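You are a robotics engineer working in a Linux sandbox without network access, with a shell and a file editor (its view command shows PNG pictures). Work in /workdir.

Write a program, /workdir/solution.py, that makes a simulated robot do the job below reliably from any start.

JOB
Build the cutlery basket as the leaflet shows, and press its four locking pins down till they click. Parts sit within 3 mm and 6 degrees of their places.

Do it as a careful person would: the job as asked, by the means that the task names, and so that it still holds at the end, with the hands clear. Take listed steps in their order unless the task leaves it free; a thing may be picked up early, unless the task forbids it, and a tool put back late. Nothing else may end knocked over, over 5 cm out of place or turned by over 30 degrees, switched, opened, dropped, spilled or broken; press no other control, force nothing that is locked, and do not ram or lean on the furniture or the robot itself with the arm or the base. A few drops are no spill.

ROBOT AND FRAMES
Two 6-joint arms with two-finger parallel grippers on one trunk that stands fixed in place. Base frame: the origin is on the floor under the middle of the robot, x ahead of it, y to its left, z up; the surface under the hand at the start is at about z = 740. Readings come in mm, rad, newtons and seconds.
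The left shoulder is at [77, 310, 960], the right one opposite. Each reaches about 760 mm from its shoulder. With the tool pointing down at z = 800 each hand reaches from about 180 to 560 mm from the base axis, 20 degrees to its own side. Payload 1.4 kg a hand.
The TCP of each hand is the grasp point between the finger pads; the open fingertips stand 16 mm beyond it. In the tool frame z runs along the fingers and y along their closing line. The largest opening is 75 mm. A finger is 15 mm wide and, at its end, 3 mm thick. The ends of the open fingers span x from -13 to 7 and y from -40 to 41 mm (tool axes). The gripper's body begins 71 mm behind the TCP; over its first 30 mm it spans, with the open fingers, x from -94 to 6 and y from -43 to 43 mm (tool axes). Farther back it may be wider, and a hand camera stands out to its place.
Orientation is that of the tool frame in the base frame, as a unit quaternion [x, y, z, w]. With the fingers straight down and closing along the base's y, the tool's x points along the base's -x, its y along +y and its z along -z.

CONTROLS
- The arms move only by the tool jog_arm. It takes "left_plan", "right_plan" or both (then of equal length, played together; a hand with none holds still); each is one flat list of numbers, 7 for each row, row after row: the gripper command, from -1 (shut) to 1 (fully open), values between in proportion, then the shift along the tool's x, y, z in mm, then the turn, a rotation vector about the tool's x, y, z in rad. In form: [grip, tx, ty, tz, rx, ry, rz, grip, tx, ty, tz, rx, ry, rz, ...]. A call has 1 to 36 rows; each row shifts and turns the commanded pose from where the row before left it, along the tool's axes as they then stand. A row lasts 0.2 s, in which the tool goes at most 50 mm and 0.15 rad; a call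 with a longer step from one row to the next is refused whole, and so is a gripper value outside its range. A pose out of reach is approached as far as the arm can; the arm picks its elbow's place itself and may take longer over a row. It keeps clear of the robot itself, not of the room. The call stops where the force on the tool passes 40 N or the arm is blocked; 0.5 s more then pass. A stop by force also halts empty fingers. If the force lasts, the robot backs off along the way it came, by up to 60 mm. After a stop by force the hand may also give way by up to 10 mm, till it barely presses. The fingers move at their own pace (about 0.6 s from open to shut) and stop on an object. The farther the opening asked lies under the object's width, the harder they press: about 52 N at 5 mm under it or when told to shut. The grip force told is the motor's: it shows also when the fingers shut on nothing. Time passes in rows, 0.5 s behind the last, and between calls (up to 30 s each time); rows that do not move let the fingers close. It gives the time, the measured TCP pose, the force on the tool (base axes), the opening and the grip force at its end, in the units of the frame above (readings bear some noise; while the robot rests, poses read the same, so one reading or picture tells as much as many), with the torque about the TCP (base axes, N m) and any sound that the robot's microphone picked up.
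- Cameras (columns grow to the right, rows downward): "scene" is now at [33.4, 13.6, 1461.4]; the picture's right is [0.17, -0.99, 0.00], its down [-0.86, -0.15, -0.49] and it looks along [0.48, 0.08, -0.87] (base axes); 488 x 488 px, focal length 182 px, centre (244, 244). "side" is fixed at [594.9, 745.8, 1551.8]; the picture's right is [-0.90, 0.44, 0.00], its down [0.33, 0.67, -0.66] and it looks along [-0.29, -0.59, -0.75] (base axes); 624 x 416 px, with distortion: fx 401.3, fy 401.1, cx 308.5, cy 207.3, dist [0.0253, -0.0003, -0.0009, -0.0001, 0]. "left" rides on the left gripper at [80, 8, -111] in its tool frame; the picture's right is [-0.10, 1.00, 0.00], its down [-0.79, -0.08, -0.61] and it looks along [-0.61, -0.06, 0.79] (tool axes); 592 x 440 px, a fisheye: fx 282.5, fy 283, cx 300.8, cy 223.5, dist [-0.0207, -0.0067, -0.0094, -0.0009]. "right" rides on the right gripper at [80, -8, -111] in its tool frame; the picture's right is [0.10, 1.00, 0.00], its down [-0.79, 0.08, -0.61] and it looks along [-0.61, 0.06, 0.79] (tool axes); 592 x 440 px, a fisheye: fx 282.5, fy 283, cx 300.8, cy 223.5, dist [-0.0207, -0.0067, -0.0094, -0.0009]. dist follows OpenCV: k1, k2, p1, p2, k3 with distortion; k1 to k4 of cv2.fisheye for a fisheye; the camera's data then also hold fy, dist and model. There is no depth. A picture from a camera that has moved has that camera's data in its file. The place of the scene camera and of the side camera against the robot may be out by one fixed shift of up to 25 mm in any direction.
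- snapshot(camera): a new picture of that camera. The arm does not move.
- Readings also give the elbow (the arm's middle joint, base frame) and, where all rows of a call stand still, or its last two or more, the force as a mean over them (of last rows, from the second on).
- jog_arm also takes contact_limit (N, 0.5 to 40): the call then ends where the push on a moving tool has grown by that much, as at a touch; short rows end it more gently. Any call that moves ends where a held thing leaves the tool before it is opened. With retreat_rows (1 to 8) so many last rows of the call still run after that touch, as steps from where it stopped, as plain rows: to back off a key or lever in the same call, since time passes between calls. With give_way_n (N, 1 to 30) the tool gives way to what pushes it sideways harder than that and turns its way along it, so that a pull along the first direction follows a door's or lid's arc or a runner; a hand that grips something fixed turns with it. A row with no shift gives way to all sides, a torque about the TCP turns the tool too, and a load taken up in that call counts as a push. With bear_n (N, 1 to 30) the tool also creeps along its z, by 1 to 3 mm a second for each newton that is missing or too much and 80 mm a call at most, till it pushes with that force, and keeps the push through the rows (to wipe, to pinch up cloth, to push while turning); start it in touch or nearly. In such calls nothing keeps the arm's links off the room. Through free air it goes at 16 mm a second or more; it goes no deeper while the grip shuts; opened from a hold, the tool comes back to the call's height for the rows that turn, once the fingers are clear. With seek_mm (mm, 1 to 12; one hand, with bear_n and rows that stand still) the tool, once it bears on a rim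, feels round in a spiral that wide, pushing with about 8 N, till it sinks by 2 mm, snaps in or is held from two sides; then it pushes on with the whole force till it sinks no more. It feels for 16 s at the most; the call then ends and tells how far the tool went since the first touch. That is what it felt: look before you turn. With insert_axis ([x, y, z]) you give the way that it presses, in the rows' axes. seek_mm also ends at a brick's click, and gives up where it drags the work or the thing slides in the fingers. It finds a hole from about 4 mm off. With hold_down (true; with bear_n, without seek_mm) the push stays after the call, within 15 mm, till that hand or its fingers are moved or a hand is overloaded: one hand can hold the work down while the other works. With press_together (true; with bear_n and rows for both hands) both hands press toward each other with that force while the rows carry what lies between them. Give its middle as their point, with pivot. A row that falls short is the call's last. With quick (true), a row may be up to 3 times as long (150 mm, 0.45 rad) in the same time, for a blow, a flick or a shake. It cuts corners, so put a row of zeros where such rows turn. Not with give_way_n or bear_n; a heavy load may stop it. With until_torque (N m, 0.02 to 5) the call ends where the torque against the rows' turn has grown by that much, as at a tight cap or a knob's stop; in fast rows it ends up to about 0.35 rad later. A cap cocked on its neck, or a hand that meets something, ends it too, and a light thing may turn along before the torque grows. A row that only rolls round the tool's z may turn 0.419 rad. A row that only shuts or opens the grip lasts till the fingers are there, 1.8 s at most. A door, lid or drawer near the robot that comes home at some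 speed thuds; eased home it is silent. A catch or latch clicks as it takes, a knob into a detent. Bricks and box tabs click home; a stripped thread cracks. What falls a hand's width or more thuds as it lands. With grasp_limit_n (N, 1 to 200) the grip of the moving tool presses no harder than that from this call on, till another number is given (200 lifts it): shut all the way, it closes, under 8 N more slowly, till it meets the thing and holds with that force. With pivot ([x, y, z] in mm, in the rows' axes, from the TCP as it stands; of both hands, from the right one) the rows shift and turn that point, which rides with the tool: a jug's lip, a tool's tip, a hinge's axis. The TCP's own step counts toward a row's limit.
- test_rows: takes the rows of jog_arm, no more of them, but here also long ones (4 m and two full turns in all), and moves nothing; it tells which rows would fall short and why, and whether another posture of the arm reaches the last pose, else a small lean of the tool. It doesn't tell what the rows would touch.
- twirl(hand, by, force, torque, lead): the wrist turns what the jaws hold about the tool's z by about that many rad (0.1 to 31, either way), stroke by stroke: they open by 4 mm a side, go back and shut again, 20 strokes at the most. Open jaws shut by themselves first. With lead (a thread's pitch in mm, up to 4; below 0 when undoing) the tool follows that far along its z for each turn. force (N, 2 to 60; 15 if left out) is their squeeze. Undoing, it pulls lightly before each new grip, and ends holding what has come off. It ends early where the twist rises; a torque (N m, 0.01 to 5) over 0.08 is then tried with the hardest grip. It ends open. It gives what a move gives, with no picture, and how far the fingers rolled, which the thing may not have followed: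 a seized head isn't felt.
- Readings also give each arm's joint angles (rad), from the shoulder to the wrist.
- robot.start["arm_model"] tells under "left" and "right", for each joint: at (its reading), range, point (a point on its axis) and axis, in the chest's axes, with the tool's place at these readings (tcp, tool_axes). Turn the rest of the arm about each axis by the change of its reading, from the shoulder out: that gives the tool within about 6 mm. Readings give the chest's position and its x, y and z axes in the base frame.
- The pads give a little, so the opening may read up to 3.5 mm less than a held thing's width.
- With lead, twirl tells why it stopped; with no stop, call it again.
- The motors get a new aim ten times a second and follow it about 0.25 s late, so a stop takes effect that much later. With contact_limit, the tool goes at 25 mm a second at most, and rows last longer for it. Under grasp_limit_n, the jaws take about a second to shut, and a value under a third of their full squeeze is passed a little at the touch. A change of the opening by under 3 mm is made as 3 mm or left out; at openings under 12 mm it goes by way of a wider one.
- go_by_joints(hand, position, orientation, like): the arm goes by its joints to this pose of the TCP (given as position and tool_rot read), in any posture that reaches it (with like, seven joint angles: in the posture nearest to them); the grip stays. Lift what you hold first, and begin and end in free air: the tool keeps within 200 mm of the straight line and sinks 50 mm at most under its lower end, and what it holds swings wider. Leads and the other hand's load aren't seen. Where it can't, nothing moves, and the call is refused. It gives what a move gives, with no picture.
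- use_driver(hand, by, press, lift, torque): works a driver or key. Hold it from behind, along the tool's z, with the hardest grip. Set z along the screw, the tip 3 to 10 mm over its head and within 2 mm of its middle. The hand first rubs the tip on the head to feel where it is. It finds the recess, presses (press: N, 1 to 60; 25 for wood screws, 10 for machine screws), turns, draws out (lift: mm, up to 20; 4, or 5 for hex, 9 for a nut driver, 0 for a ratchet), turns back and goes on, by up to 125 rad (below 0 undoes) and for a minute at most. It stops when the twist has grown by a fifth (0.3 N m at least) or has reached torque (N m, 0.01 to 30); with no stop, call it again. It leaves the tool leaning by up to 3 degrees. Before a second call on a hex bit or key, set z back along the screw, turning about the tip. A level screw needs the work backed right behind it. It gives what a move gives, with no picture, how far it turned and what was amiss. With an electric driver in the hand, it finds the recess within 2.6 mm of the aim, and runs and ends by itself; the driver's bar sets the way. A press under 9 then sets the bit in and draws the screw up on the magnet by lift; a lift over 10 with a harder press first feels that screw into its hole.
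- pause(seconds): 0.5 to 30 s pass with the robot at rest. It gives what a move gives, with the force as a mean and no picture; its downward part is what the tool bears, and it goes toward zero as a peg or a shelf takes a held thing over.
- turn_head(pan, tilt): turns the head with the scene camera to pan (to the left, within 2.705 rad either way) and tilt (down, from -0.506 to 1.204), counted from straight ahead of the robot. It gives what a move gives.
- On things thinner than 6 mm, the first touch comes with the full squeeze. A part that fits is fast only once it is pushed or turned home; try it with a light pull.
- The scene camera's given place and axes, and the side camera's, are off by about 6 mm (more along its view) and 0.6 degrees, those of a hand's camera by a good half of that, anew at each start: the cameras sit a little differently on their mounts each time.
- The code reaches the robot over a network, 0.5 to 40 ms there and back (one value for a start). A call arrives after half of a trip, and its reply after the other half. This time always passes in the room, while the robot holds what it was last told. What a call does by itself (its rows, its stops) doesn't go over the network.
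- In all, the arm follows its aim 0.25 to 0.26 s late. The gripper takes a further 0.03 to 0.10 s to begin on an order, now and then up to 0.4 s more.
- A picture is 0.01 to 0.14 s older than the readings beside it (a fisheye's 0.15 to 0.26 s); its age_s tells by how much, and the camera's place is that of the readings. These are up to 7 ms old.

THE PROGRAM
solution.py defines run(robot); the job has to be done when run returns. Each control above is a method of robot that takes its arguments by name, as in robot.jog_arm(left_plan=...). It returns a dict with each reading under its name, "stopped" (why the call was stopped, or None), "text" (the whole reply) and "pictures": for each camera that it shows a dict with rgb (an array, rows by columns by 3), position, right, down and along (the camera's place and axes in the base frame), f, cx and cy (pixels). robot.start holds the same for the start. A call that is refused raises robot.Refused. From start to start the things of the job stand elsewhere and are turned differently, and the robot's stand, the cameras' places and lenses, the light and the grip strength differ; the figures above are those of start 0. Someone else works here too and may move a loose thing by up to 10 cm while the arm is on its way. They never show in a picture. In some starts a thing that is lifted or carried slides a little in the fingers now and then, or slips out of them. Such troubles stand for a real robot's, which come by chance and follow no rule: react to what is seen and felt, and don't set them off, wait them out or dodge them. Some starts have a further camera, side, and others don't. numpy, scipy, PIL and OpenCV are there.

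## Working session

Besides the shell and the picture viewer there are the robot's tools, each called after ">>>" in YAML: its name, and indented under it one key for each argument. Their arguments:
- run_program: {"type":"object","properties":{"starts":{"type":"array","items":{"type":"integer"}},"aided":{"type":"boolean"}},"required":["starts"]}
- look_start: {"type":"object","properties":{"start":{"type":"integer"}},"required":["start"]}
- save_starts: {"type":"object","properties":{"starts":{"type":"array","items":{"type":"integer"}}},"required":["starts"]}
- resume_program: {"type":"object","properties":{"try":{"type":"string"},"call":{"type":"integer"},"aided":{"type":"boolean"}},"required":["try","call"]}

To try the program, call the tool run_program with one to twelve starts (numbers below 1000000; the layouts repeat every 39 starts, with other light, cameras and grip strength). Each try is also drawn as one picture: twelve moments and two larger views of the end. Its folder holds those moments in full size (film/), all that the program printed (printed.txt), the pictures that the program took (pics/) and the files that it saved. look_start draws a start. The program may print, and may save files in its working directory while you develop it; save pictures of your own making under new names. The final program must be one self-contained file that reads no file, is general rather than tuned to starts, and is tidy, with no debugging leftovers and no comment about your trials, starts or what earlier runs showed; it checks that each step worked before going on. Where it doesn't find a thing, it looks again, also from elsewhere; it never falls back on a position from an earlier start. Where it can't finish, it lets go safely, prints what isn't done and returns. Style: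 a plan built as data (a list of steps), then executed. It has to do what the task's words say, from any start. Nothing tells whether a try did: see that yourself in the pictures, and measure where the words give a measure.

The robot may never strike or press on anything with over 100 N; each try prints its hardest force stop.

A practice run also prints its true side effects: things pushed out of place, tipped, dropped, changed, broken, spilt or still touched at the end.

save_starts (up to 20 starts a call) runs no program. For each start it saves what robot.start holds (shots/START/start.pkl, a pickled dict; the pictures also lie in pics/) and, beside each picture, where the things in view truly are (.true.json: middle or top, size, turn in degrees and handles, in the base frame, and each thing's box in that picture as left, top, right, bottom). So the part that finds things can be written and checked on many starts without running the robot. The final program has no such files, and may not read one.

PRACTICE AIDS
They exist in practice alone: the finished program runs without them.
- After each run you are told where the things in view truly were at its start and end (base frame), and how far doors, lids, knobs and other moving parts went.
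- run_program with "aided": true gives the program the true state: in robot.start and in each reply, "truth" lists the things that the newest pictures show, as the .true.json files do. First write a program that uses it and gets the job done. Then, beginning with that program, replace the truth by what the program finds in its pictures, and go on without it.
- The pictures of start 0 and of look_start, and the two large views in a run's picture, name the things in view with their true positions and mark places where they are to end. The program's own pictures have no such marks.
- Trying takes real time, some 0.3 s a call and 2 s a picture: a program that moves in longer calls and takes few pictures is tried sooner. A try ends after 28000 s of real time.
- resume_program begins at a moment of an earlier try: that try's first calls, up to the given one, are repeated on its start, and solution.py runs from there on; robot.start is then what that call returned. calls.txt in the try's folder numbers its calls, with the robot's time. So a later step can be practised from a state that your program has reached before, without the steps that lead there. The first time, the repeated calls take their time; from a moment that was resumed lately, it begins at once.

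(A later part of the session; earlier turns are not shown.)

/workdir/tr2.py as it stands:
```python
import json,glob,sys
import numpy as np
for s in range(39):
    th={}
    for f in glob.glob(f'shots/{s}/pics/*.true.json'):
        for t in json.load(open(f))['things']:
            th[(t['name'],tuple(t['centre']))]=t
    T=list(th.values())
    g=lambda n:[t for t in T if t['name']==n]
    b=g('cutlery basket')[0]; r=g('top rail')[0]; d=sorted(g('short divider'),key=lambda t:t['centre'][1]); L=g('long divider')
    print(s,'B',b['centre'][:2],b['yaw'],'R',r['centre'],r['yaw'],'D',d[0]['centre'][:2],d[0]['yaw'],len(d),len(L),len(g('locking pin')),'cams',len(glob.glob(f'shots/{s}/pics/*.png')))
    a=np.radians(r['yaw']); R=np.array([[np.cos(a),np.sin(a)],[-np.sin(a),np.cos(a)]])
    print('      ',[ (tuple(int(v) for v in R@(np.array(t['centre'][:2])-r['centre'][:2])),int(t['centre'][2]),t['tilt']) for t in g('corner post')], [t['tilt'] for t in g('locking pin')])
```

>>> run_program:
  starts: [0]
  aided: true

```text
start 0: the program ran to its end; ended at 45 s after 41 calls; force stops 0; side effects: none; picture: runs/003_start0/film.png
truly, at the start (base frame, mm): cutlery basket middle [445.0, 51.0, 775.0], turned 177.0 degrees; long divider middle [412.0, 372.0, 782.0], turned -1.0 degrees; long divider middle [411.0, 327.0, 782.0], turned -1.0 degrees; short divider middle [413.0, 507.0, 782.0], turned -1.0 degrees; short divider middle [413.0, 462.0, 782.0], turned -1.0 degrees; short divider middle [412.0, 417.0, 782.0], turned -1.0 degrees; top rail middle [435.0, -240.0, 751.0], turned 0.0 degrees; corner post middle [360.0, -213.0, 784.0], turned -90.0 degrees; corner post middle [547.0, -84.0, 780.0], turned 150.0 degrees; corner post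 middle [460.0, -213.0, 784.0], turned -90.0 degrees; corner post middle [593.0, -93.0, 775.0], turned -141.0 degrees; locking pin middle [361.0, -269.0, 797.0], turned -90.0 degrees; locking pin middle [410.0, -269.0, 797.0], turned -90.0 degrees; locking pin middle [460.0, -269.0, 797.0], turned -90.0 degrees; locking pin middle [511.0, -267.0, 797.0], turned -90.0 degrees; rail tray middle [435.0, -240.0, 762.0], turned -90.0 degrees
truly, at the end (base frame, mm): cutlery basket middle [457.0, 22.0, 775.0], turned 171.0 degrees; long divider middle [412.0, 372.0, 782.0], turned -1.0 degrees; long divider middle [411.0, 327.0, 782.0], turned -1.0 degrees; short divider middle [413.0, 507.0, 782.0], turned -1.0 degrees; short divider middle [413.0, 462.0, 782.0], turned -1.0 degrees; short divider middle [412.0, 417.0, 782.0], turned -1.0 degrees; top rail middle [435.0, -240.0, 751.0], turned 0.0 degrees; corner post middle [360.0, -213.0, 784.0], turned -90.0 degrees; corner post middle [538.0, -168.0, 763.0], turned 171.0 degrees; corner post middle [460.0, -213.0, 784.0], turned -90.0 degrees; corner post middle [593.0, -93.0, 775.0], turned -141.0 degrees; locking pin middle [361.0, -269.0, 797.0], turned -90.0 degrees; locking pin middle [410.0, -269.0, 797.0], turned -90.0 degrees; locking pin middle [460.0, -269.0, 797.0], turned -90.0 degrees; locking pin middle [511.0, -267.0, 797.0], turned -90.0 degrees; rail tray middle [435.0, -240.0, 762.0], turned -90.0 degrees
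4  3.8 13.2] [ 1.77 -1.94 -0.41] F [-2.4, -1.2, -0.5] q [0.686, 0.969, 0.0, 0.817, 0.469, 1.831, 0.227] None []
b right t 9.8 cmd [500.  50. 900.] err [71.5 29.8 33.8] [  8.26 -44.49  15.58] F [-1.1, -1.5, -0.2] q [0.684, 1.147, 0.0, 0.393, 0.845, 1.82, 0.297] None []
b right t 10.8 cmd [450.  50. 850.] err [ 99.4  15.5 -25. ] [  4.21 -36.99  16.86] F [2.4, 2.2, -0.5] q [0.688, 1.129, 0.0, 0.791, 0.618, 1.82, 0.305] None []
b right t 11.8 cmd [380.  20. 850.] err [120.8   2.3 -77.3] [  3.98 -36.02  16.72] F [1.2, 1.2, -1.1] q [0.681, 0.918, 0.0, 1.415, 0.22, 1.813, 0.305] None []
b right t 15.1 cmd [445.  50. 850.] err [112.3  23.    0.2] [  9.47 -41.37  12.79] F [-1.9, -1.5, -0.4] q [0.782, 1.021, 0.0, 1.049, 0.38, 1.862, -1.127] None []
b right t 16.3 cmd [400. -30. 850.] err [138.2  18.4 -53.4] [  5.97 -38.28  15.66] F [1.1, 1.9, 0.3] q [0.686, 0.873, 0.0, 1.541, 0.093, 1.812, -1.246] None []
r right t 19.9 cmd [ 430. -200.  900.] err [152.4  19.3 -54. ] [  6.1  -39.43  16.43] F [0.4, 0.5, -1.0] q [0.211, 0.686, 0.0, 1.555, 0.209, 1.513, -0.065] None []
r right t 20.8 cmd [ 430. -240.  880.] err [179.3  26.9 -20.3] [  6.59 -42.35  14.35] F [-2.2, -0.4, 0.2] q [0.133, 0.712, 0.0, 1.478, 0.211, 1.464, -0.089] None []
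r right t 23.8 cmd [ 430. -240.  880.] err [178.1  26.8 -32.4] [  5.87 -40.36  17.93] F [0.3, 0.6, -0.1] q [0.031, 0.728, 0.0, 1.581, 0.141, 1.393, 1.166] None []
r right t 29.2 cmd [ 430. -200.  880.] err [165.3  22.  -45.6] [  8.18 -38.52  13.24] F [1.9, 0.6, -0.8] q [0.295, 0.698, 0.0, 1.676, 0.084, 1.548, -1.333] None []
r right t 32.1 cmd [ 350. -250. 1000.] err [ 138.  -15. -116.] [  5.65 -41.65  17.76] F [1.9, 0.2, -0.3] q [0.038, 0.246, 0.0, 2.075, 0.106, 1.4, -0.222] None []
d left t 33.7 cmd [420. 400. 900.] err [-8.5  0.8  3.4] [-0.34  0.8  -1.15] F [-1.5, -1.3, -0.9] q [-0.248, 0.569, 0.0, 1.398, 1.189, 1.569, -0.267] None []
d left t 36.6 cmd [410. 340. 870.] err [-2.9  2.8 -3.8] [-0.5   1.67 -2.34] F [3.0, 1.0, 0.0] q [-0.237, 0.463, 0.0, 1.714, 0.993, 1.569, 1.119] None []
d left t 38.0 cmd [410. 330. 870.] err [-2.2 -5.6 -5.3] [-2.83  1.61 -1.01] F [2.8, -0.2, 1.2] q [-0.009, 0.349, 0.0, 1.866, 0.867, 1.95, 1.354] None []
d left t 43.4 cmd [410. 500. 870.] err [-0.8 -3.5  2.2] [ 0.25 -0.96  2.59] F [-1.7, -1.5, 0.0] q [-0.405, 0.499, 0.0, 1.632, 0.993, 1.567, -1.758] None []
d left t 44.7 cmd [410. 500. 870.] err [-1.1  5.7  1.6] [3.11 0.4  0.69] F [-2.9, -1.9, -0.8] q [-0.581, 0.641, 0.0, 1.396, 1.255, 1.218, -1.993] None []
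```

```bash
cd /workdir/runs/003_start0; ls . pics film; cut -c1-400 printed.txt | head -80; head -20 calls.txt | cut -c1-300
```

```text
.:
calls.txt
film
film.png
log.pkl
pics
printed.txt
solution.py

film:
00_0s.png
01_6s.png
02_6s.png
03_12s.png
04_20s.png
05_20s.png
06_29s.png
07_29s.png
08_37s.png
09_43s.png
10_43s.png
11_45s.png

pics:
000_left.json
000_left.png
000_right.json
000_right.png
000_scene.json
000_scene.png
000_side.json
000_side.png
002_right.json
002_right.png
009_right.json
009_right.png
011_right.json
011_right.png
013_right.json
013_right.png
015_right.json
015_right.png
017_right.json
017_right.png
020_right.json
020_right.png
022_right.json
022_right.png
024_right.json
024_right.png
027_right.json
027_right.png
029_right.json
029_right.png
031_right.json
031_right.png
034_right.json
034_right.png
037_left.json
037_left.png
040_left.json
040_left.png
042_left.json
042_left.png
045_left.json
045_left.png
047_left.json
047_left.png
/workdir/runs/003_start0 ['.link', 'solution.py', 'printed.txt', 'pics']
[{'name': 'cutlery basket', 'centre': [445.0, 51.0, 775.0], 'size': [280.0, 210.0, 70.0], 'yaw': 177.0, 'tilt': 0, 'foot_top_z': [740.0, 810.0]}, {'name': 'long divider', 'centre': [412.0, 372.0, 782.0], 'size': [266.0, 4.0, 76.0], 'yaw': -1.0, 'tilt': 0, 'foot_top_z': [744.0, 820.0]}, {'name': 'long divider', 'centre': [411.0, 327.0, 782.0], 'size': [266.0, 4.0, 76.0], 'yaw': -1.0, 'tilt': 0, 'fo
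stay right t 0.8 cmd [ 312. -112.  975.] err [0.4 0.1 0.2] [0.57 0.   0.46] F [-0.6, -1.0, 0.3] q [0.562, 0.298, 0.0, 1.499, 1.337, 1.562, 0.555] None []
t: 0.8
left_position: [268.6, 450.6, 997.9]
left_tool_rot: [-0.004, 1.0, 0.0, -0.004]
left_contact_force: [-0.1, -0.1, 0.0]
left_ft_torque: [0.0, 0.02, 0.03]
left_opening: 75.0
left_grasp_force: 0.1
left_joint angles: [-0.536, 0.091, 0.0, 1.66, 1.396, 1.574, -0.531]
left_elbow: [98.0, 322.0, 1222.9]
right_position: [312.4, -111.9, 975.2]
right_tool_rot: [-0.004, 1.0, 0.005, 0.0]
right_contact_force: [-0.6, -1.0, 0.3]
right_ft_torque: [0.06, -0.01, 0.05]
right_opening: 75.0
right_grasp_force: 0.1
right_joint angles: [0.562, 0.298, 0.0, 1.499, 1.337, 1.562, 0.555]
right_elbow: [143.0, -248.0, 1212.1]
right joints allow a turn about the tool's z of: [1.396, -2.793]
chest position: [0.2, 0.0, 960.1]
chest axes: [[1.0, 0.0, 0.0], [0.0, 1.0, 0.0], [0.0, 0.0, 1.0]]
head pan, tilt: [0.169, 1.065]
dict_keys(['stopped', 'text', 't', 'left_position', 'left_tool_rot', 'left_contact_force', 'left_ft_torque', 'left_opening', 'left_grasp_force', 'left_joint angles', 'left_elbow', 'right_position', 'right_tool_rot', 'right_contact_force', 'right_ft_torque', 'right_opening', 'right_grasp_force', 'right_joint angles', 'right_elbow', "right joints allow a turn about the tool's z of", 'chest position'
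taken
dict_keys(['stopped', 'text', 'taken', 'truth', 'pictures'])
stay right t 1.5 cmd [ 312. -112.  975.] err [0.4 0.1 0.2] [0.57 0.   0.46] F [0.7, 0.1, 0.5] q [0.562, 0.298, 0.0, 1.499, 1.337, 1.562, 0.557] None []
x right t 2.6 cmd [ 400. -112.  975.] err [2.  3.4 0.9] [ 1.26 -1.72 -0.8 ] F [-1.0, -1.7, -1.5] q [0.457, 0.618, 0.0, 1.025, 1.463, 1.564, 0.469] None []
stay right t 3.4 cmd [ 400. -112.  975.] err [-2.   0.7  2.3] [ 0.57 -0.46 -0.23] F [-2.4, -1.4, -1.7] q [0.456, 0.627, 0.0, 1.011, 1.494, 1.564, 0.459] None []
stay right t 4.1 cmd [ 400. -112.  975.] err [-2.   0.7  2.3] [ 0.57 -0.46 -0.23] F [-2.6, -1.4, -1.6] q [0.456, 0.627, 0.0, 1.011, 1.494, 1.564, 0.459] None []
leaf right t 6.2 cmd [560.   0. 960.] err [-8.7 -4.6  7.8] [ 0.62  2.43 -0.11] F [0.6, 1.5, 0.7] q [0.606, 0.658, 0.0, 1.171, 0.525, 1.874, 0.314] None []
leaf right t 7.4 cmd [580. -50. 900.] err [-3.6 -1.8 11.8] [-0.32  0.49 -1.26] F [0.1, -0.3, 0.3] q [0.508, 0.66, 0.0, 1.414, 0.236, 1.84, 0.234] None []
leaf right t 8.9 cmd [580.  80. 920.] err [ 1.4  3.8 13.2] [ 1.77 -1.94 -0.41] F [-2.4, -1.2, -0.5] q [0.686, 0.969, 0.0, 0.817, 0.469, 1.831, 0.227] None []
b right t 9.8 cmd [500.  50. 900.] err [71.5 29.8 33.8] [  8.26 -44.49  15.58] F [-1.1, -1.5, -0.2] q [0.684, 1.147, 0.0, 0.393, 0.845, 1.82, 0.297] None []
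b right t 10.8 cmd [450.  50. 850.] err [ 99.4  15.5 -25. ] [  4.21 -36.99  16.86] F [2.4, 2.2, -0.5] q [0.688, 1.129, 0.0, 0.791, 0.618, 1.82, 0.305] None []
b right t 11.8 cmd [380.  20. 850.] err [120.8   2.3 -77.3] [  3.98 -36.02  16.72] F [1.2, 1.2, -1.1] q [0.681, 0.918, 0.0, 1.415, 0.22, 1.813, 0.305] None []
b right t 15.1 cmd [445.  50. 850.] err [112.3  23.    0.2] [  9.47 -41.37  12.79] F [-1.9, -1.5, -0.4] q [0.782, 1.021, 0.0, 1.049, 0.38, 1.862, -1.127] None []
b right t 16.3 cmd [400. -30. 850.] err [138.2  18.4 -53.4] [  5.97 -38.28  15.66] F [1.1, 1.9, 0.3] q [0.686, 0.873, 0.0, 1.541, 0.093, 1.812, -1.246] None []
r right t 19.9 cmd [ 430. -200.  900.] err [152.4  19.3 -54. ] [  6.1  -39.43  16.43] F [0.4, 0.5, -1.0] q [0.211, 0.686, 0.0, 1.555, 0.209, 1.513, -0.065] None []
r right t 20.8 cmd [ 430. -240.  880.] err [179.3  26.9 -20.3] [  6.59 -42.35  14.35] F [-2.2, -0.4, 0.2] q [0.133, 0.712, 0.0, 1.478, 0.211, 1.464, -0.089] None []
r right t 23.8 cmd [ 430. -240.  880.] err [178.1  26.8 -32.4] [  5.87 -40.36  17.93] F [0.3, 0.6, -0.1] q [0.031, 0.728, 0.0, 1.581, 0.141, 1.393, 1.166] None []
r right t 29.2 cmd [ 430. -200.  880.] err [165.3  22.  -45.6] [  8.18 -38.52  13.24] F [1.9, 0.6, -0.8] q [0.295, 0.698, 0.0, 1.676, 0.084, 1.548, -1.333] None []
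r right t 32.1 cmd [ 350. -250. 1000.] err [ 138.  -15. -116.] [  5.65 -41.65  17.76] F [1.9, 0.2, -0.3] q [0.038, 0.246, 0.0, 2.075, 0.106, 1.4, -0.222] None []
d left t 33.7 cmd [420. 400. 900.] err [-8.5  0.8  3.4] [-0.34  0.8  -1.15] F [-1.5, -1.3, -0.9] q [-0.248, 0.569, 0.0, 1.398, 1.189, 1.569, -0.267] None []
d left t 36.6 cmd [410. 340. 870.] err [-2.9  2.8 -3.8] [-0.5   1.67 -2.34] F [3.0, 1.0, 0.0] q [-0.237, 0.463, 0.0, 1.714, 0.993, 1.569, 1.119] None []
d left t 38.0 cmd [410. 330. 870.] err [-2.2 -5.6 -5.3] [-2.83  1.61 -1.01] F [2.8, -0.2, 1.2] q [-0.009, 0.349, 0.0, 1.866, 0.867, 1.95, 1.354] None []
d left t 43.4 cmd [410. 500. 870.] err [-0.8 -3.5  2.2] [ 0.25 -0.96  2.59] F [-1.7, -1.5, 0.0] q [-0.405, 0.499, 0.0, 1.632, 0.993, 1.567, -1.758] None []
d left t 44.7 cmd [410. 500. 870.] err [-1.1  5.7  1.6] [3.11 0.4  0.69] F [-2.9, -1.9, -0.8] q [-0.581, 0.641, 0.0, 1.396, 1.255, 1.218, -1.993] None []
1 0.8 s jog_arm
2 0.8 s snapshot
3 1.5 s jog_arm
4 2.6 s jog_arm
5 3.4 s jog_arm
6 4.1 s jog_arm
7 6.2 s jog_arm
8 6.3 s snapshot
9 7.4 s jog_arm
10 7.4 s snapshot
11 8.9 s jog_arm
12 8.9 s snapshot
13 9.8 s jog_arm
14 9.8 s snapshot
15 10.8 s jog_arm
16 10.8 s snapshot
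17 11.8 s jog_arm
18 11.8 s snapshot
19 15.1 s jog_arm
20 15.2 s snapshot
```

View /workdir/runs/003_start0/film.png

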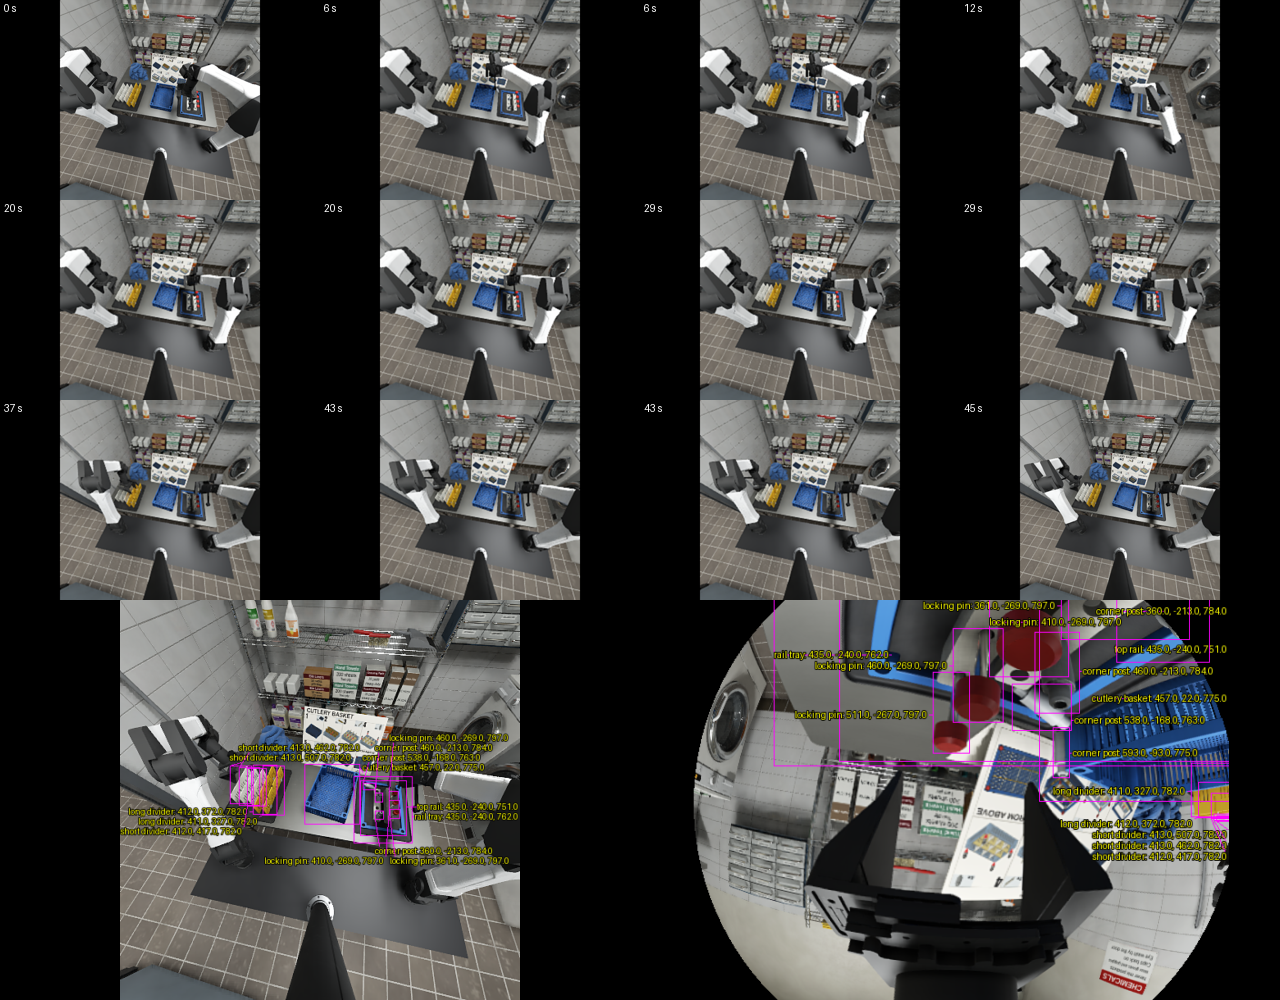

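```bash
cd /workdir; cat > dev/mont.py <<'E'
import cv2,numpy as np,sys
def mont(ims,cols,out,scale=1,labels=None):
    ims=[cv2.imread(i) if isinstance(i,str) else i for i in ims]
    if scale!=1: ims=[cv2.resize(i,None,fx=scale,fy=scale,interpolation=cv2.INTER_CUBIC if scale>1 else cv2.INTER_AREA) for i in ims]
    h=max(i.shape[0] for i in ims); w=max(i.shape[1] for i in ims); rows=(len(ims)+cols-1)//cols
    o=np.zeros((h*rows,w*cols,3),np.uint8)
    for k,i in enumerate(ims):
        if i.ndim==2: i=cv2.cvtColor(i,cv2.COLOR_GRAY2BGR)
        y,x=k//cols*h,k%cols*w
        o[y:y+i.shape[0],x:x+i.shape[1]]=i
        if labels: cv2.putText(o,str(labels[k]),(x+3,y+14),0,0.5,(0,255,255),1)
    cv2.imwrite(out,o)
if __name__=='__main__':
    mont(sys.argv[4:],int(sys.argv[2]),sys.argv[1],float(sys.argv[3]),[a.split('/')[-1][:-4] for a in sys.argv[4:]])
E
cd runs/003_start0/pics; python3 -c "
import cv2,sys; sys.path.insert(0,'/workdir/dev'); from mont import mont
mont([cv2.imread(f)[::-1,::-1].copy() for f in ['009_right.png','011_right.png','013_right.png','015_right.png']],2,'/workdir/pics/a.png',1.6)
mont(['040_left.png','042_left.png','045_left.png','047_left.png'],2,'/workdir/pics/b.png',1.6)"
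```

```text
(no output)
```

View /workdir/pics/a.png

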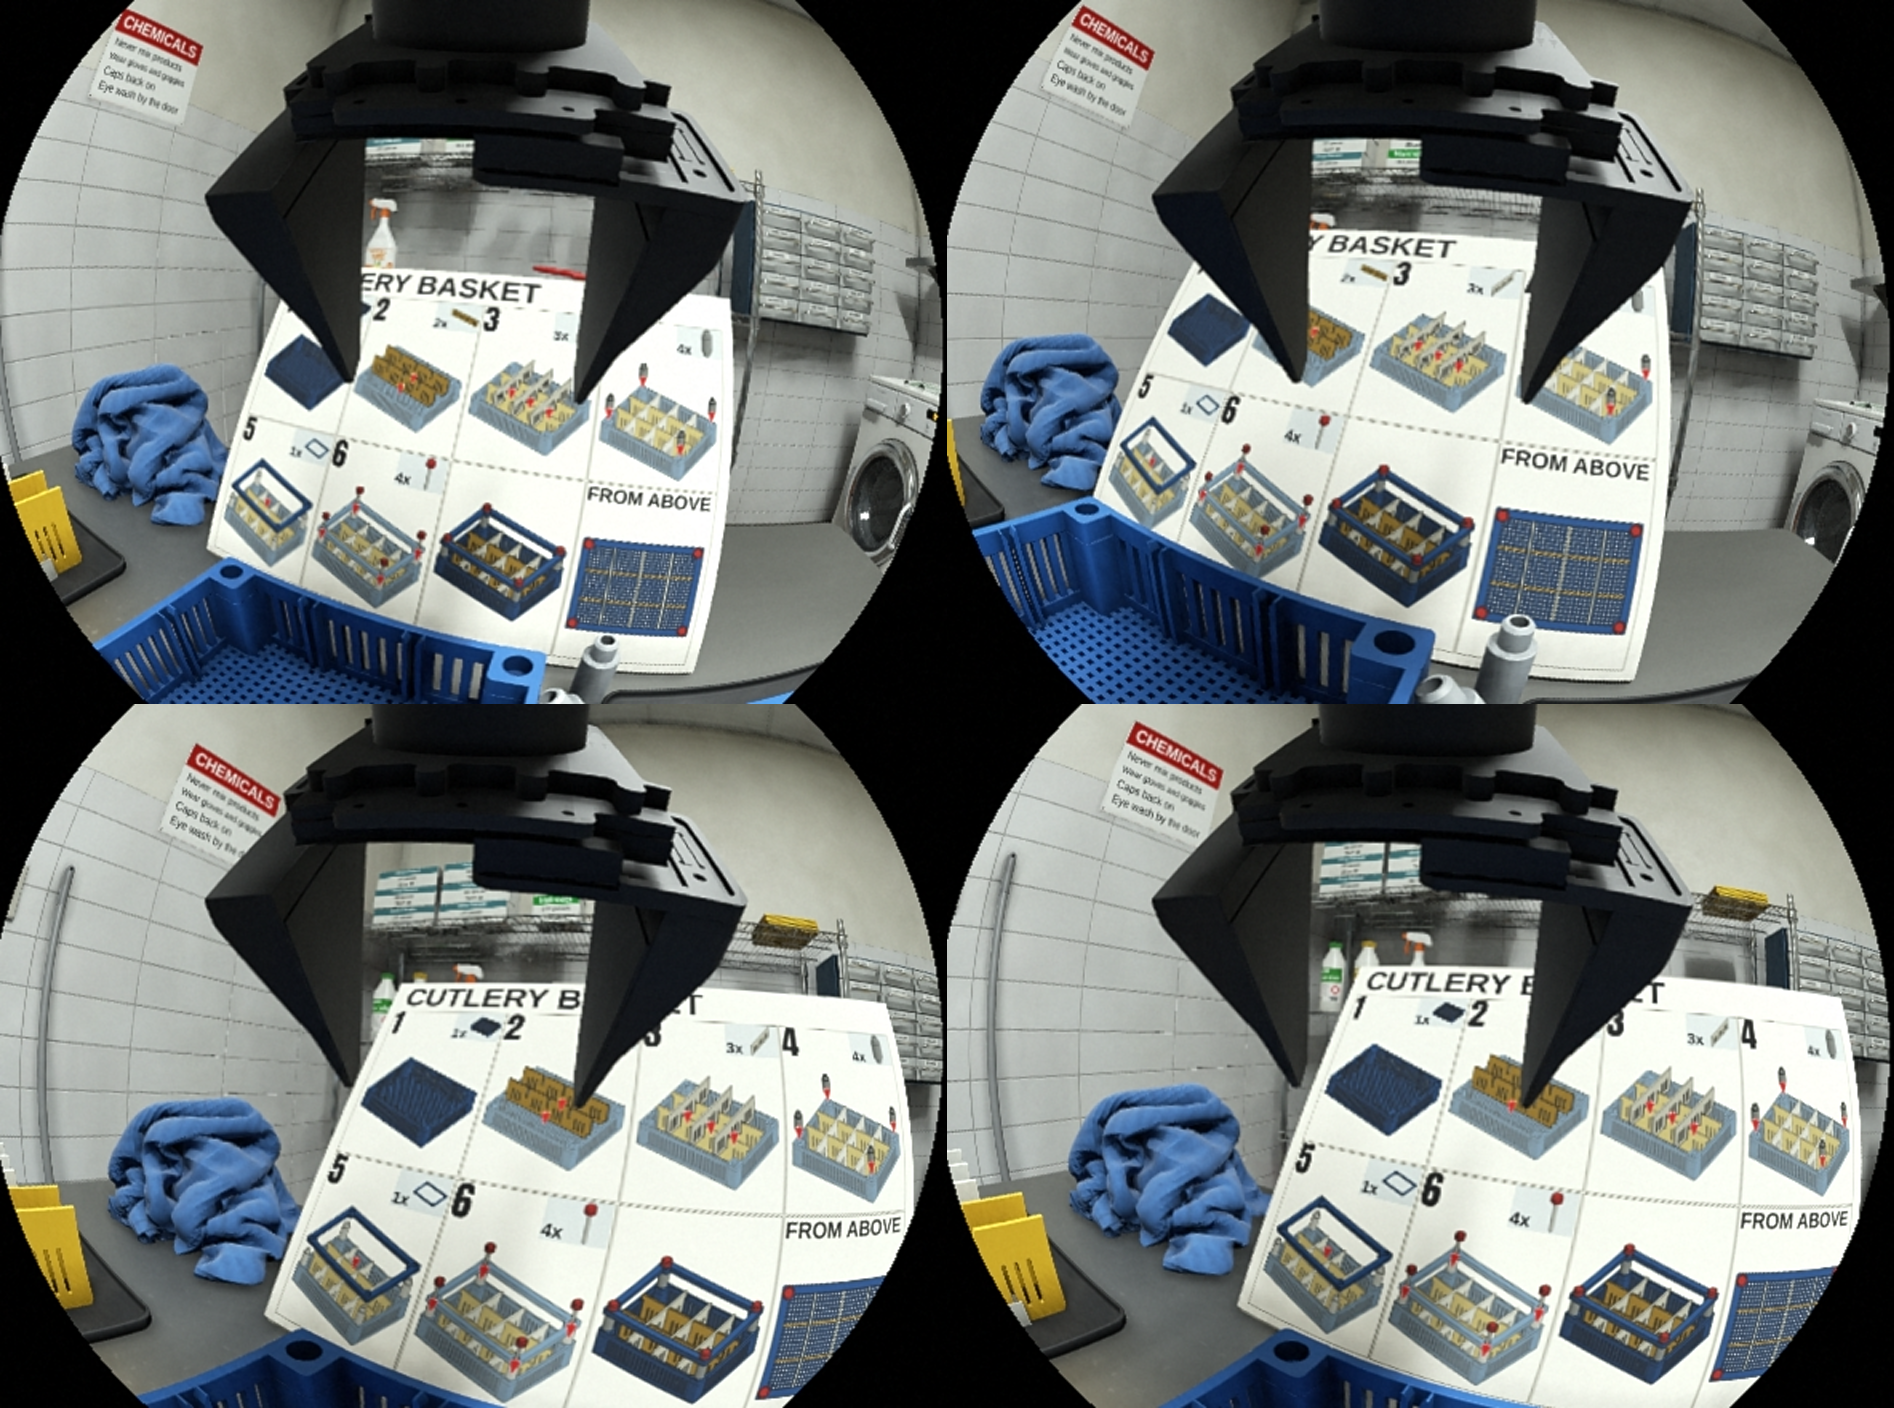

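View /workdir/pics/b.png

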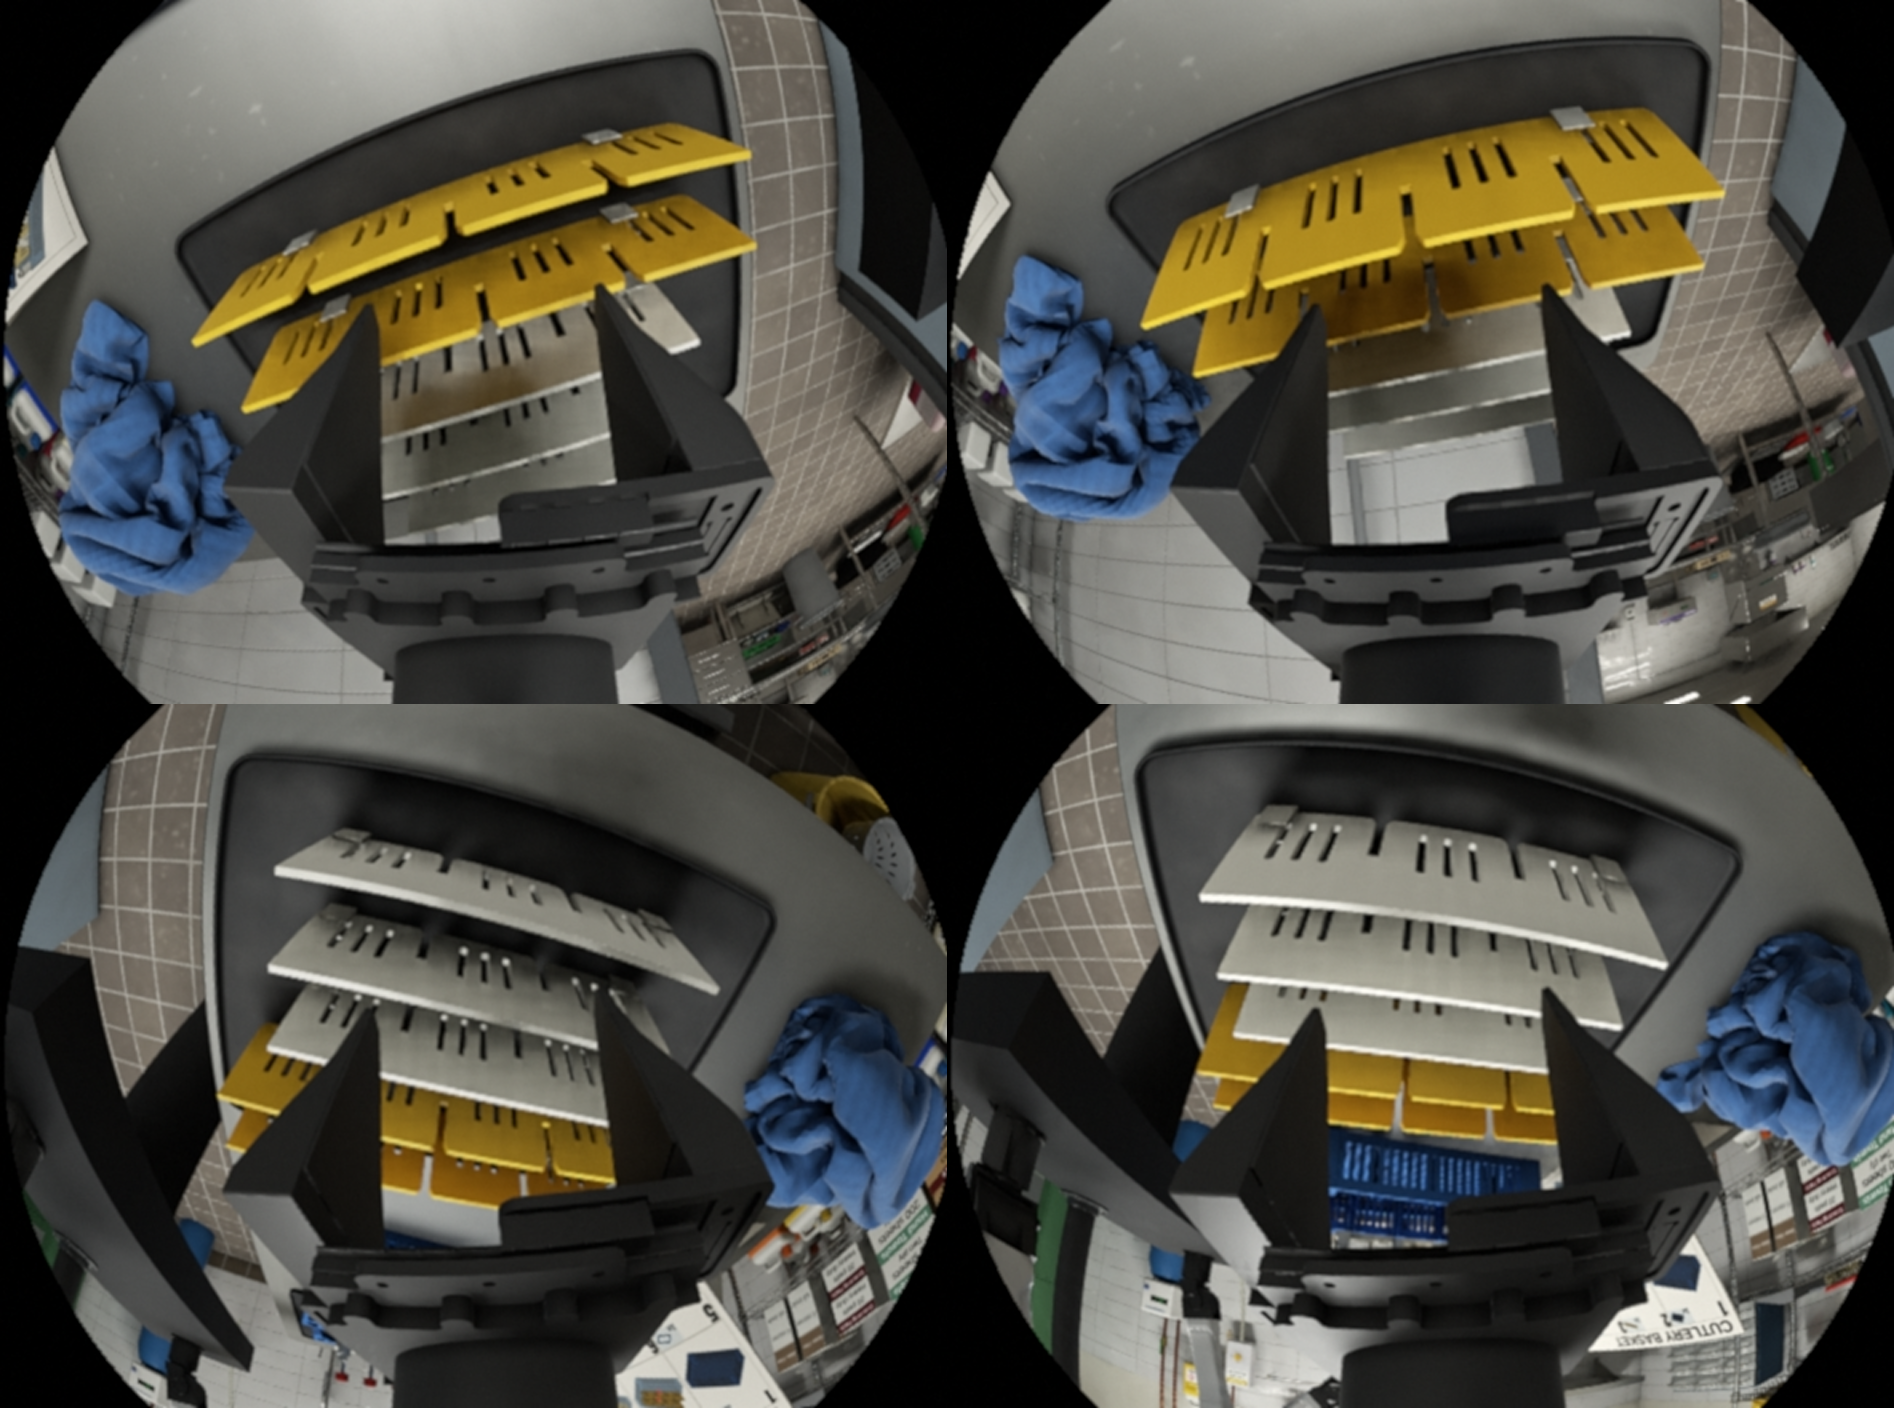

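```bash
cd /workdir; cat > dev/kin.py <<'E'
import numpy as np
from scipy.spatial.transform import Rotation as Rot
def rot(v): return Rot.from_rotvec(v).as_matrix()
def frame(R,p):
    T=np.eye(4); T[:3,:3]=R; T[:3,3]=p; return T
LO=np.array([-2.583,-1.536,0.035,-1.536,0.035,-2.059]); HI=np.array([3.019,2.059,3.054,1.536,3.107,2.059])
SH=960.1; UP=264.0; FA=np.hypot(245,60); FO=np.arctan2(60,245); W1=74.0; W2=166.3; OX=44.0
M=np.diag([1.,-1,1])
def fk(side,q):
    er=np.array([np.cos(q[0]),np.sin(q[0]),0]); et=np.array([-er[1],er[0],0]); ez=np.array([0,0,1.])
    d=lambda a: np.sin(a)*er+np.cos(a)*ez
    psi=q[1]+q[2]+q[3]
    C=np.array([60,-300,SH])+20*er+UP*d(q[1])+FA*d(q[1]+q[2]-FO)+W1*d(psi)
    n=d(psi-np.pi/2)
    R=rot(-n*(q[4]-np.pi/2))@np.column_stack([-n,et,d(psi)])@rot([0,0,q[5]])
    p=C+W2*R[:,2]+OX*R[:,0]
    if side=='left': R=M@R@M; p=M@p
    return frame(R,p)
def ik(side,T):
    R,p=T[:3,:3],T[:3,3]
    if side=='left': R=M@R@M; p=M@p
    C=p-W2*R[:,2]-OX*R[:,0]-[60,-300,SH]
    q0=np.arctan2(C[1],C[0]); er=np.array([np.cos(q0),np.sin(q0),0]); et=np.array([-er[1],er[0],0]); ez=np.array([0,0,1.])
    z=R[:,2]; psi=np.arctan2(z@er,z[2])%(2*np.pi)
    q4=np.pi/2-np.arcsin(np.clip(-z@et,-1,1))*-1
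    n=-np.cos(psi)*er+np.sin(psi)*ez
    q4=np.pi/2-np.arcsin(np.clip(z@et,-1,1))
    R0=rot(-n*(q4-np.pi/2))@np.column_stack([-n,et,np.sin(psi)*er+np.cos(psi)*ez])
    D=R0.T@R; q5=np.arctan2(D[1,0],D[0,0])
    r=C@er-20-W1*np.sin(psi); h=C[2]-W1*np.cos(psi)
    c=(r*r+h*h-UP*UP-FA*FA)/(2*UP*FA)
    if abs(c)>1: return None
    e=np.arccos(c); q1=np.arctan2(r,h)-np.arctan2(FA*np.sin(e),UP+FA*np.cos(e)); q2=e+FO
    return np.array([q0,q1,q2,psi-q1-q2,q4,q5])
if __name__=='__main__':
    import pickle
    np.set_printoptions(precision=3,suppress=True,linewidth=150)
    L=[l[3] for l in pickle.load(open('/workdir/runs/003_start0/log.pkl','rb'))]
    for s in ('right','left'):
      for r in L[::2]:
        q=np.delete(r[s+'_joint angles'],2); T=fk(s,q); Tm=frame(Rot.from_quat(r[s+'_tool_rot']).as_matrix(),r[s+'_position'])
        print(s,T[:3,3]-Tm[:3,3],np.degrees(Rot.from_matrix(T[:3,:3]@Tm[:3,:3].T).as_rotvec()),ik(s,T)-q)
E
python3 dev/kin.py
```

```text
right [0.302 0.164 0.421] [ 0.085 -0.101 -0.056] [ 0.  0. -0.  0.  0.  0.]
right [-0.117 -0.133 -0.04 ] [ 0.071 -0.03   0.04 ] [ 0. -0.  0. -0. -0.  0.]
right [0.002 0.409 0.182] [ 0.08  -0.074  0.06 ] [ 0.  0. -0.  0.  0. -0.]
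right [0.394 0.38  0.216] [ 0.049 -0.04   0.03 ] [ 0. -0.  0.  0.  0.  0.]
right [ 0.081 -0.531  0.129] [-0.068  0.046 -0.165] [ 0.  0. -0. -0.  0.  0.]
right [0.205 0.579 0.392] [0.169 0.002 0.101] [-0.  0.  0. -0.  0. -0.]
right [-0.319 -0.156 -0.251] [ 0.045  0.127 -0.012] [ 0.  0. -0.  0.  0.  0.]
right [0.167 0.1   0.165] [ 0.082 -0.012 -0.07 ] [ 0. -0. -0.  0.  0.  0.]
right [0.235 0.388 0.221] [-0.051 -0.082 -0.011] [-0.  0. -0.  0.  0. -0.]
left [0.309 0.029 0.206] [ 0.    -0.098 -0.172] [ 0. -0.  0. -0.  0.  0.]
left [0.309 0.029 0.206] [ 0.    -0.098 -0.172] [ 0. -0.  0. -0.  0.  0.]
left [0.309 0.029 0.206] [ 0.    -0.098 -0.172] [ 0. -0.  0. -0.  0.  0.]
left [0.309 0.029 0.206] [ 0.    -0.098 -0.172] [ 0. -0.  0. -0.  0.  0.]
left [0.309 0.029 0.206] [ 0.    -0.098 -0.172] [ 0. -0.  0. -0.  0.  0.]
left [0.309 0.029 0.206] [ 0.    -0.098 -0.172] [ 0. -0.  0. -0.  0.  0.]
left [0.409 0.029 0.206] [ 0.    -0.098 -0.172] [ 0. -0.  0. -0.  0.  0.]
left [-0.031  0.     0.239] [-0.011 -0.123  0.036] [-0.  0.  0. -0.  0.  0.]
left [-0.01  -0.453  0.073] [-0.069 -0.063 -0.115] [-0.  0. -0. -0.  0. -0.]
```

>>> save_starts:
  starts: [39,40,41,78,1001,500004]

```text
shots/39: start.pkl, pics/000_scene.true.json, pics/000_right.true.json, pics/000_left.true.json, pics/000_side.true.json
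shots/40: start.pkl, pics/000_scene.true.json, pics/000_right.true.json, pics/000_left.true.json, pics/000_side.true.json
shots/41: start.pkl, pics/000_scene.true.json, pics/000_right.true.json, pics/000_left.true.json, pics/000_side.true.json
shots/78: start.pkl, pics/000_scene.true.json, pics/000_right.true.json, pics/000_left.true.json, pics/000_side.true.json
shots/1001: start.pkl, pics/000_scene.true.json, pics/000_right.true.json, pics/000_left.true.json, pics/000_side.true.json
shots/500004: start.pkl, pics/000_scene.true.json, pics/000_right.true.json, pics/000_left.true.json, pics/000_side.true.json
```

```bash
cd /workdir; sed -i 's/for s in range(39):/for s in (map(int,sys.argv[1:]) if sys.argv[1:] else range(39)):/' tr2.py; python3 tr2.py 0 39 78 1 40 2 41 26 1001 24 500004
cat > dev/exlib.py <<'E'
import pickle, os, time
LOG=[]
np.set_printoptions(precision=2,suppress=True,linewidth=200)
class Arm:
    def __init__(s,robot,name):
        s.r=robot; s.n=name; s.last=robot.start
        s.T=s.meas(); s.g=1.0
    def meas(s):
        return frame(Rot.from_quat(s.last[s.n+'_tool_rot']).as_matrix(),s.last[s.n+'_position'])
    def q(s): return np.delete(s.last[s.n+'_joint angles'],2)
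    def ok(s,T):
        q=ik(s.n,T); return q is not None and (q>LO+.01).all() and (q<HI-.01).all() and q[2]>0.36
    def path(s,Ts):
        out=[];C=s.T
        for T in Ts:
            D=np.linalg.inv(C)@T; out+=[s.g,*D[:3,3],*Rot.from_matrix(D[:3,:3]).as_rotvec()]; C=T
        return [float(v) for v in out]
    def go(s,T,tag='',step=40,hold=0,**k):
        d=T[:3,3]-s.T[:3,3]; rv=Rot.from_matrix(s.T[:3,:3].T@T[:3,:3]).as_rotvec()
        n=int(max(1,np.ceil(np.linalg.norm(d)/step),np.ceil(np.linalg.norm(rv)/.12)))
        Ts=[frame(s.T[:3,:3]@rot(rv*i/n),s.T[:3,3]+d*i/n) for i in range(1,n+1)]+[T]*hold
        if not all(s.ok(t) for t in Ts): print('UNREACHABLE',tag,T[:3,3],ik(s.n,T)); return False
        s.play(Ts,tag,**k); return True
    def play(s,Ts,tag='',**k):
        s.last=s.r.jog_arm(**{s.n+'_plan':s.path(Ts)},**k); s.T=Ts[-1]
        if tag: s.show(tag)
    def show(s,tag):
        m=s.meas()
        print(tag,s.n[0],s.last['t'],'cmd',s.T[:3,3],'err',m[:3,3]-s.T[:3,3],np.degrees(Rot.from_matrix(m[:3,:3]@s.T[:3,:3].T).as_rotvec()),'F',s.last[s.n+'_contact_force'],'dq',((s.q()-ik(s.n,s.T))*1000).round(),s.last['stopped'] or '')
    def snap(s,tag):
        s.last=s.r.pause(seconds=0.5)
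        o=s.r.snapshot(camera=s.n); LOG.append((tag,s.n,o,s.last)); return o
def pose(p,yaw=0,pitch=0,roll=0):
    return frame((Rot.from_euler('z',yaw,degrees=True)*Rot.from_euler('y',-pitch,degrees=True)*Rot.from_euler('x',roll,degrees=True)).as_matrix()@np.diag([-1.,1,-1]),p)
E
cat > dev/ex1.py <<'E'
def run(robot):
    R=Arm(robot,'right'); L=Arm(robot,'left')
    print(robot.test_rows(right_plan=[1,-100,0,0,0,0,0,1,-300,0,0,0,0,0])['text'])
    def v(A,p,yaw=0,pitch=0,roll=0,tag='v'):
        if A.go(pose(p,yaw,pitch,roll),tag): A.snap(tag)
    v(R,[400,-20,900],30,10,tag='b')
    v(R,[380,-30,850],45,0,tag='b')
    v(R,[400,20,850],45,10,tag='b')
    v(R,[460,60,860],45,25,tag='b')
    v(R,[500,40,860],0,20,tag='b')
    v(R,[500,-20,860],0,10,tag='b')
    v(R,[440,-10,845],90,0,tag='b')
    v(R,[440,60,845],90,20,tag='b')
    v(R,[400,-50,840],120,0,tag='b')
    v(R,[380,-20,840],-45,0,tag='b')
    v(R,[430,-50,840],-70,0,tag='b')
    v(R,[550,-100,860],20,20,tag='p')
    v(R,[590,-110,850],40,25,tag='p')
    v(R,[450,-180,900],0,0,tag='r')
    v(R,[430,-240,880],0,0,tag='r')
    v(R,[380,-220,880],0,10,tag='r')
    v(R,[430,-240,890],-80,0,tag='r')
    v(R,[430,-260,890],-80,20,tag='r')
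    v(R,[430,-240,890],0,0,tag='r')
    v(R,[430,-240,890],80,0,tag='r')
    v(R,[430,-240,890],80,25,tag='r')
    v(R,[430,-200,890],80,35,tag='r')
    R.go(pose([400,-100,900],20,10),'a')
    for i in range(3): R.last=robot.pause(seconds=1); R.show('pause')
    for ax in range(3):
        p=np.array([400,-100,900.])
        for d in [2]*5+[-2]*8+[2]*3:
            p[ax]+=d; R.go(pose(p,20,10),'s%d'%ax)
    T=pose([400,-100,900],20,10); q=ik('right',T)
    for amp,n,dec in [(.03,8,.7),(.02,12,.85),(.04,12,.8),(.03,20,.88)]:
      for rep in range(2):
        R.go(pose([380,-140,920] if rep else [420,-60,880],20,10)); R.go(T,'before')
        R.play([fk('right',q+amp*dec**i*(-1)**i) for i in range(n)]+[T],'dither')
    pickle.dump(LOG,open('log.pkl','wb'))
E
(sed '/^if __name__/,$d' dev/kin.py; cat dev/exlib.py dev/ex1.py) > solution.py
```

```text
0 B [445.0, 51.0] 177.0 R [435.0, -240.0, 751.0] 0.0 D [412.0, 417.0] -1.0 3 2 4 cams 4
       [((-75, 27), 784, 0), ((112, 156), 780, 36), ((25, 27), 784, 0), ((158, 147), 775, 0)] [2, 2, 2, 2]
39 B [445.0, 51.0] 177.0 R [435.0, -240.0, 751.0] 0.0 D [412.0, 417.0] -1.0 3 2 4 cams 4
       [((-75, 27), 784, 0), ((112, 156), 780, 36), ((25, 27), 784, 0), ((158, 147), 775, 0)] [2, 2, 2, 2]
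78 B [445.0, 51.0] 177.0 R [435.0, -240.0, 751.0] 0.0 D [412.0, 417.0] -1.0 3 2 4 cams 4
       [((-75, 27), 784, 0), ((112, 156), 780, 36), ((25, 27), 784, 0), ((158, 147), 775, 0)] [2, 2, 2, 2]
1 B [491.0, -43.0] 170.0 R [435.0, -340.0, 751.0] 0.0 D [455.0, 253.0] -3.0 3 2 4 cams 4
       [((-75, 27), 784, 0), ((-25, 27), 784, 0), ((25, 27), 784, 0), ((82, 79), 765, 116)] [2, 2, 2, 2]
40 B [491.0, -43.0] 170.0 R [435.0, -340.0, 751.0] 0.0 D [455.0, 253.0] -3.0 3 2 4 cams 4
       [((-75, 27), 784, 0), ((-25, 27), 784, 0), ((25, 27), 784, 0), ((82, 79), 765, 116)] [2, 2, 2, 2]
2 B [359.0, 27.0] -168.0 R [333.0, -286.0, 751.0] -5.0 D [336.0, 357.0] -1.0 3 2 4 cams 4
       [((-74, 26), 784, 0), ((120, 150), 775, 0), ((24, 27), 784, 0), ((124, 45), 771, 126)] [2, 2, 2, 2]
41 B [359.0, 27.0] -168.0 R [333.0, -286.0, 751.0] -5.0 D [336.0, 357.0] -1.0 3 2 4 cams 4
       [((-74, 26), 784, 0), ((120, 150), 775, 0), ((24, 27), 784, 0), ((124, 45), 771, 126)] [2, 2, 2, 2]
26 B [536.0, 44.0] -89.0 R [535.0, -290.0, 751.0] 0.0 D [547.0, 359.0] -7.0 3 2 4 cams 4
       [((-75, 27), 784, 0), ((-25, 27), 784, 0), ((40, 165), 768, 48), ((-10, 144), 775, 0)] [2, 2, 2, 2]
1001 B [536.0, 44.0] -89.0 R [535.0, -290.0, 751.0] 0.0 D [547.0, 359.0] -7.0 3 2 4 cams 4
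       [((-75, 27), 784, 0), ((-25, 27), 784, 0), ((40, 165), 768, 48), ((-10, 144), 775, 0)] [2, 2, 2, 2]
24 B [464.0, -16.0] 95.0 R [435.0, -340.0, 751.0] 0.0 D [443.0, 331.0] -1.0 3 2 4 cams 4
       [((-169, 36), 786, 0), ((-39, 155), 781, 28), ((25, 27), 784, 0), ((206, 15), 751, 90)] [2, 2, 2, 2]
500004 B [464.0, -16.0] 95.0 R [435.0, -340.0, 751.0] 0.0 D [443.0, 331.0] -1.0 3 2 4 cams 4
       [((-169, 36), 786, 0), ((-39, 155), 781, 28), ((25, 27), 784, 0), ((206, 15), 751, 90)] [2, 2, 2, 2]
```

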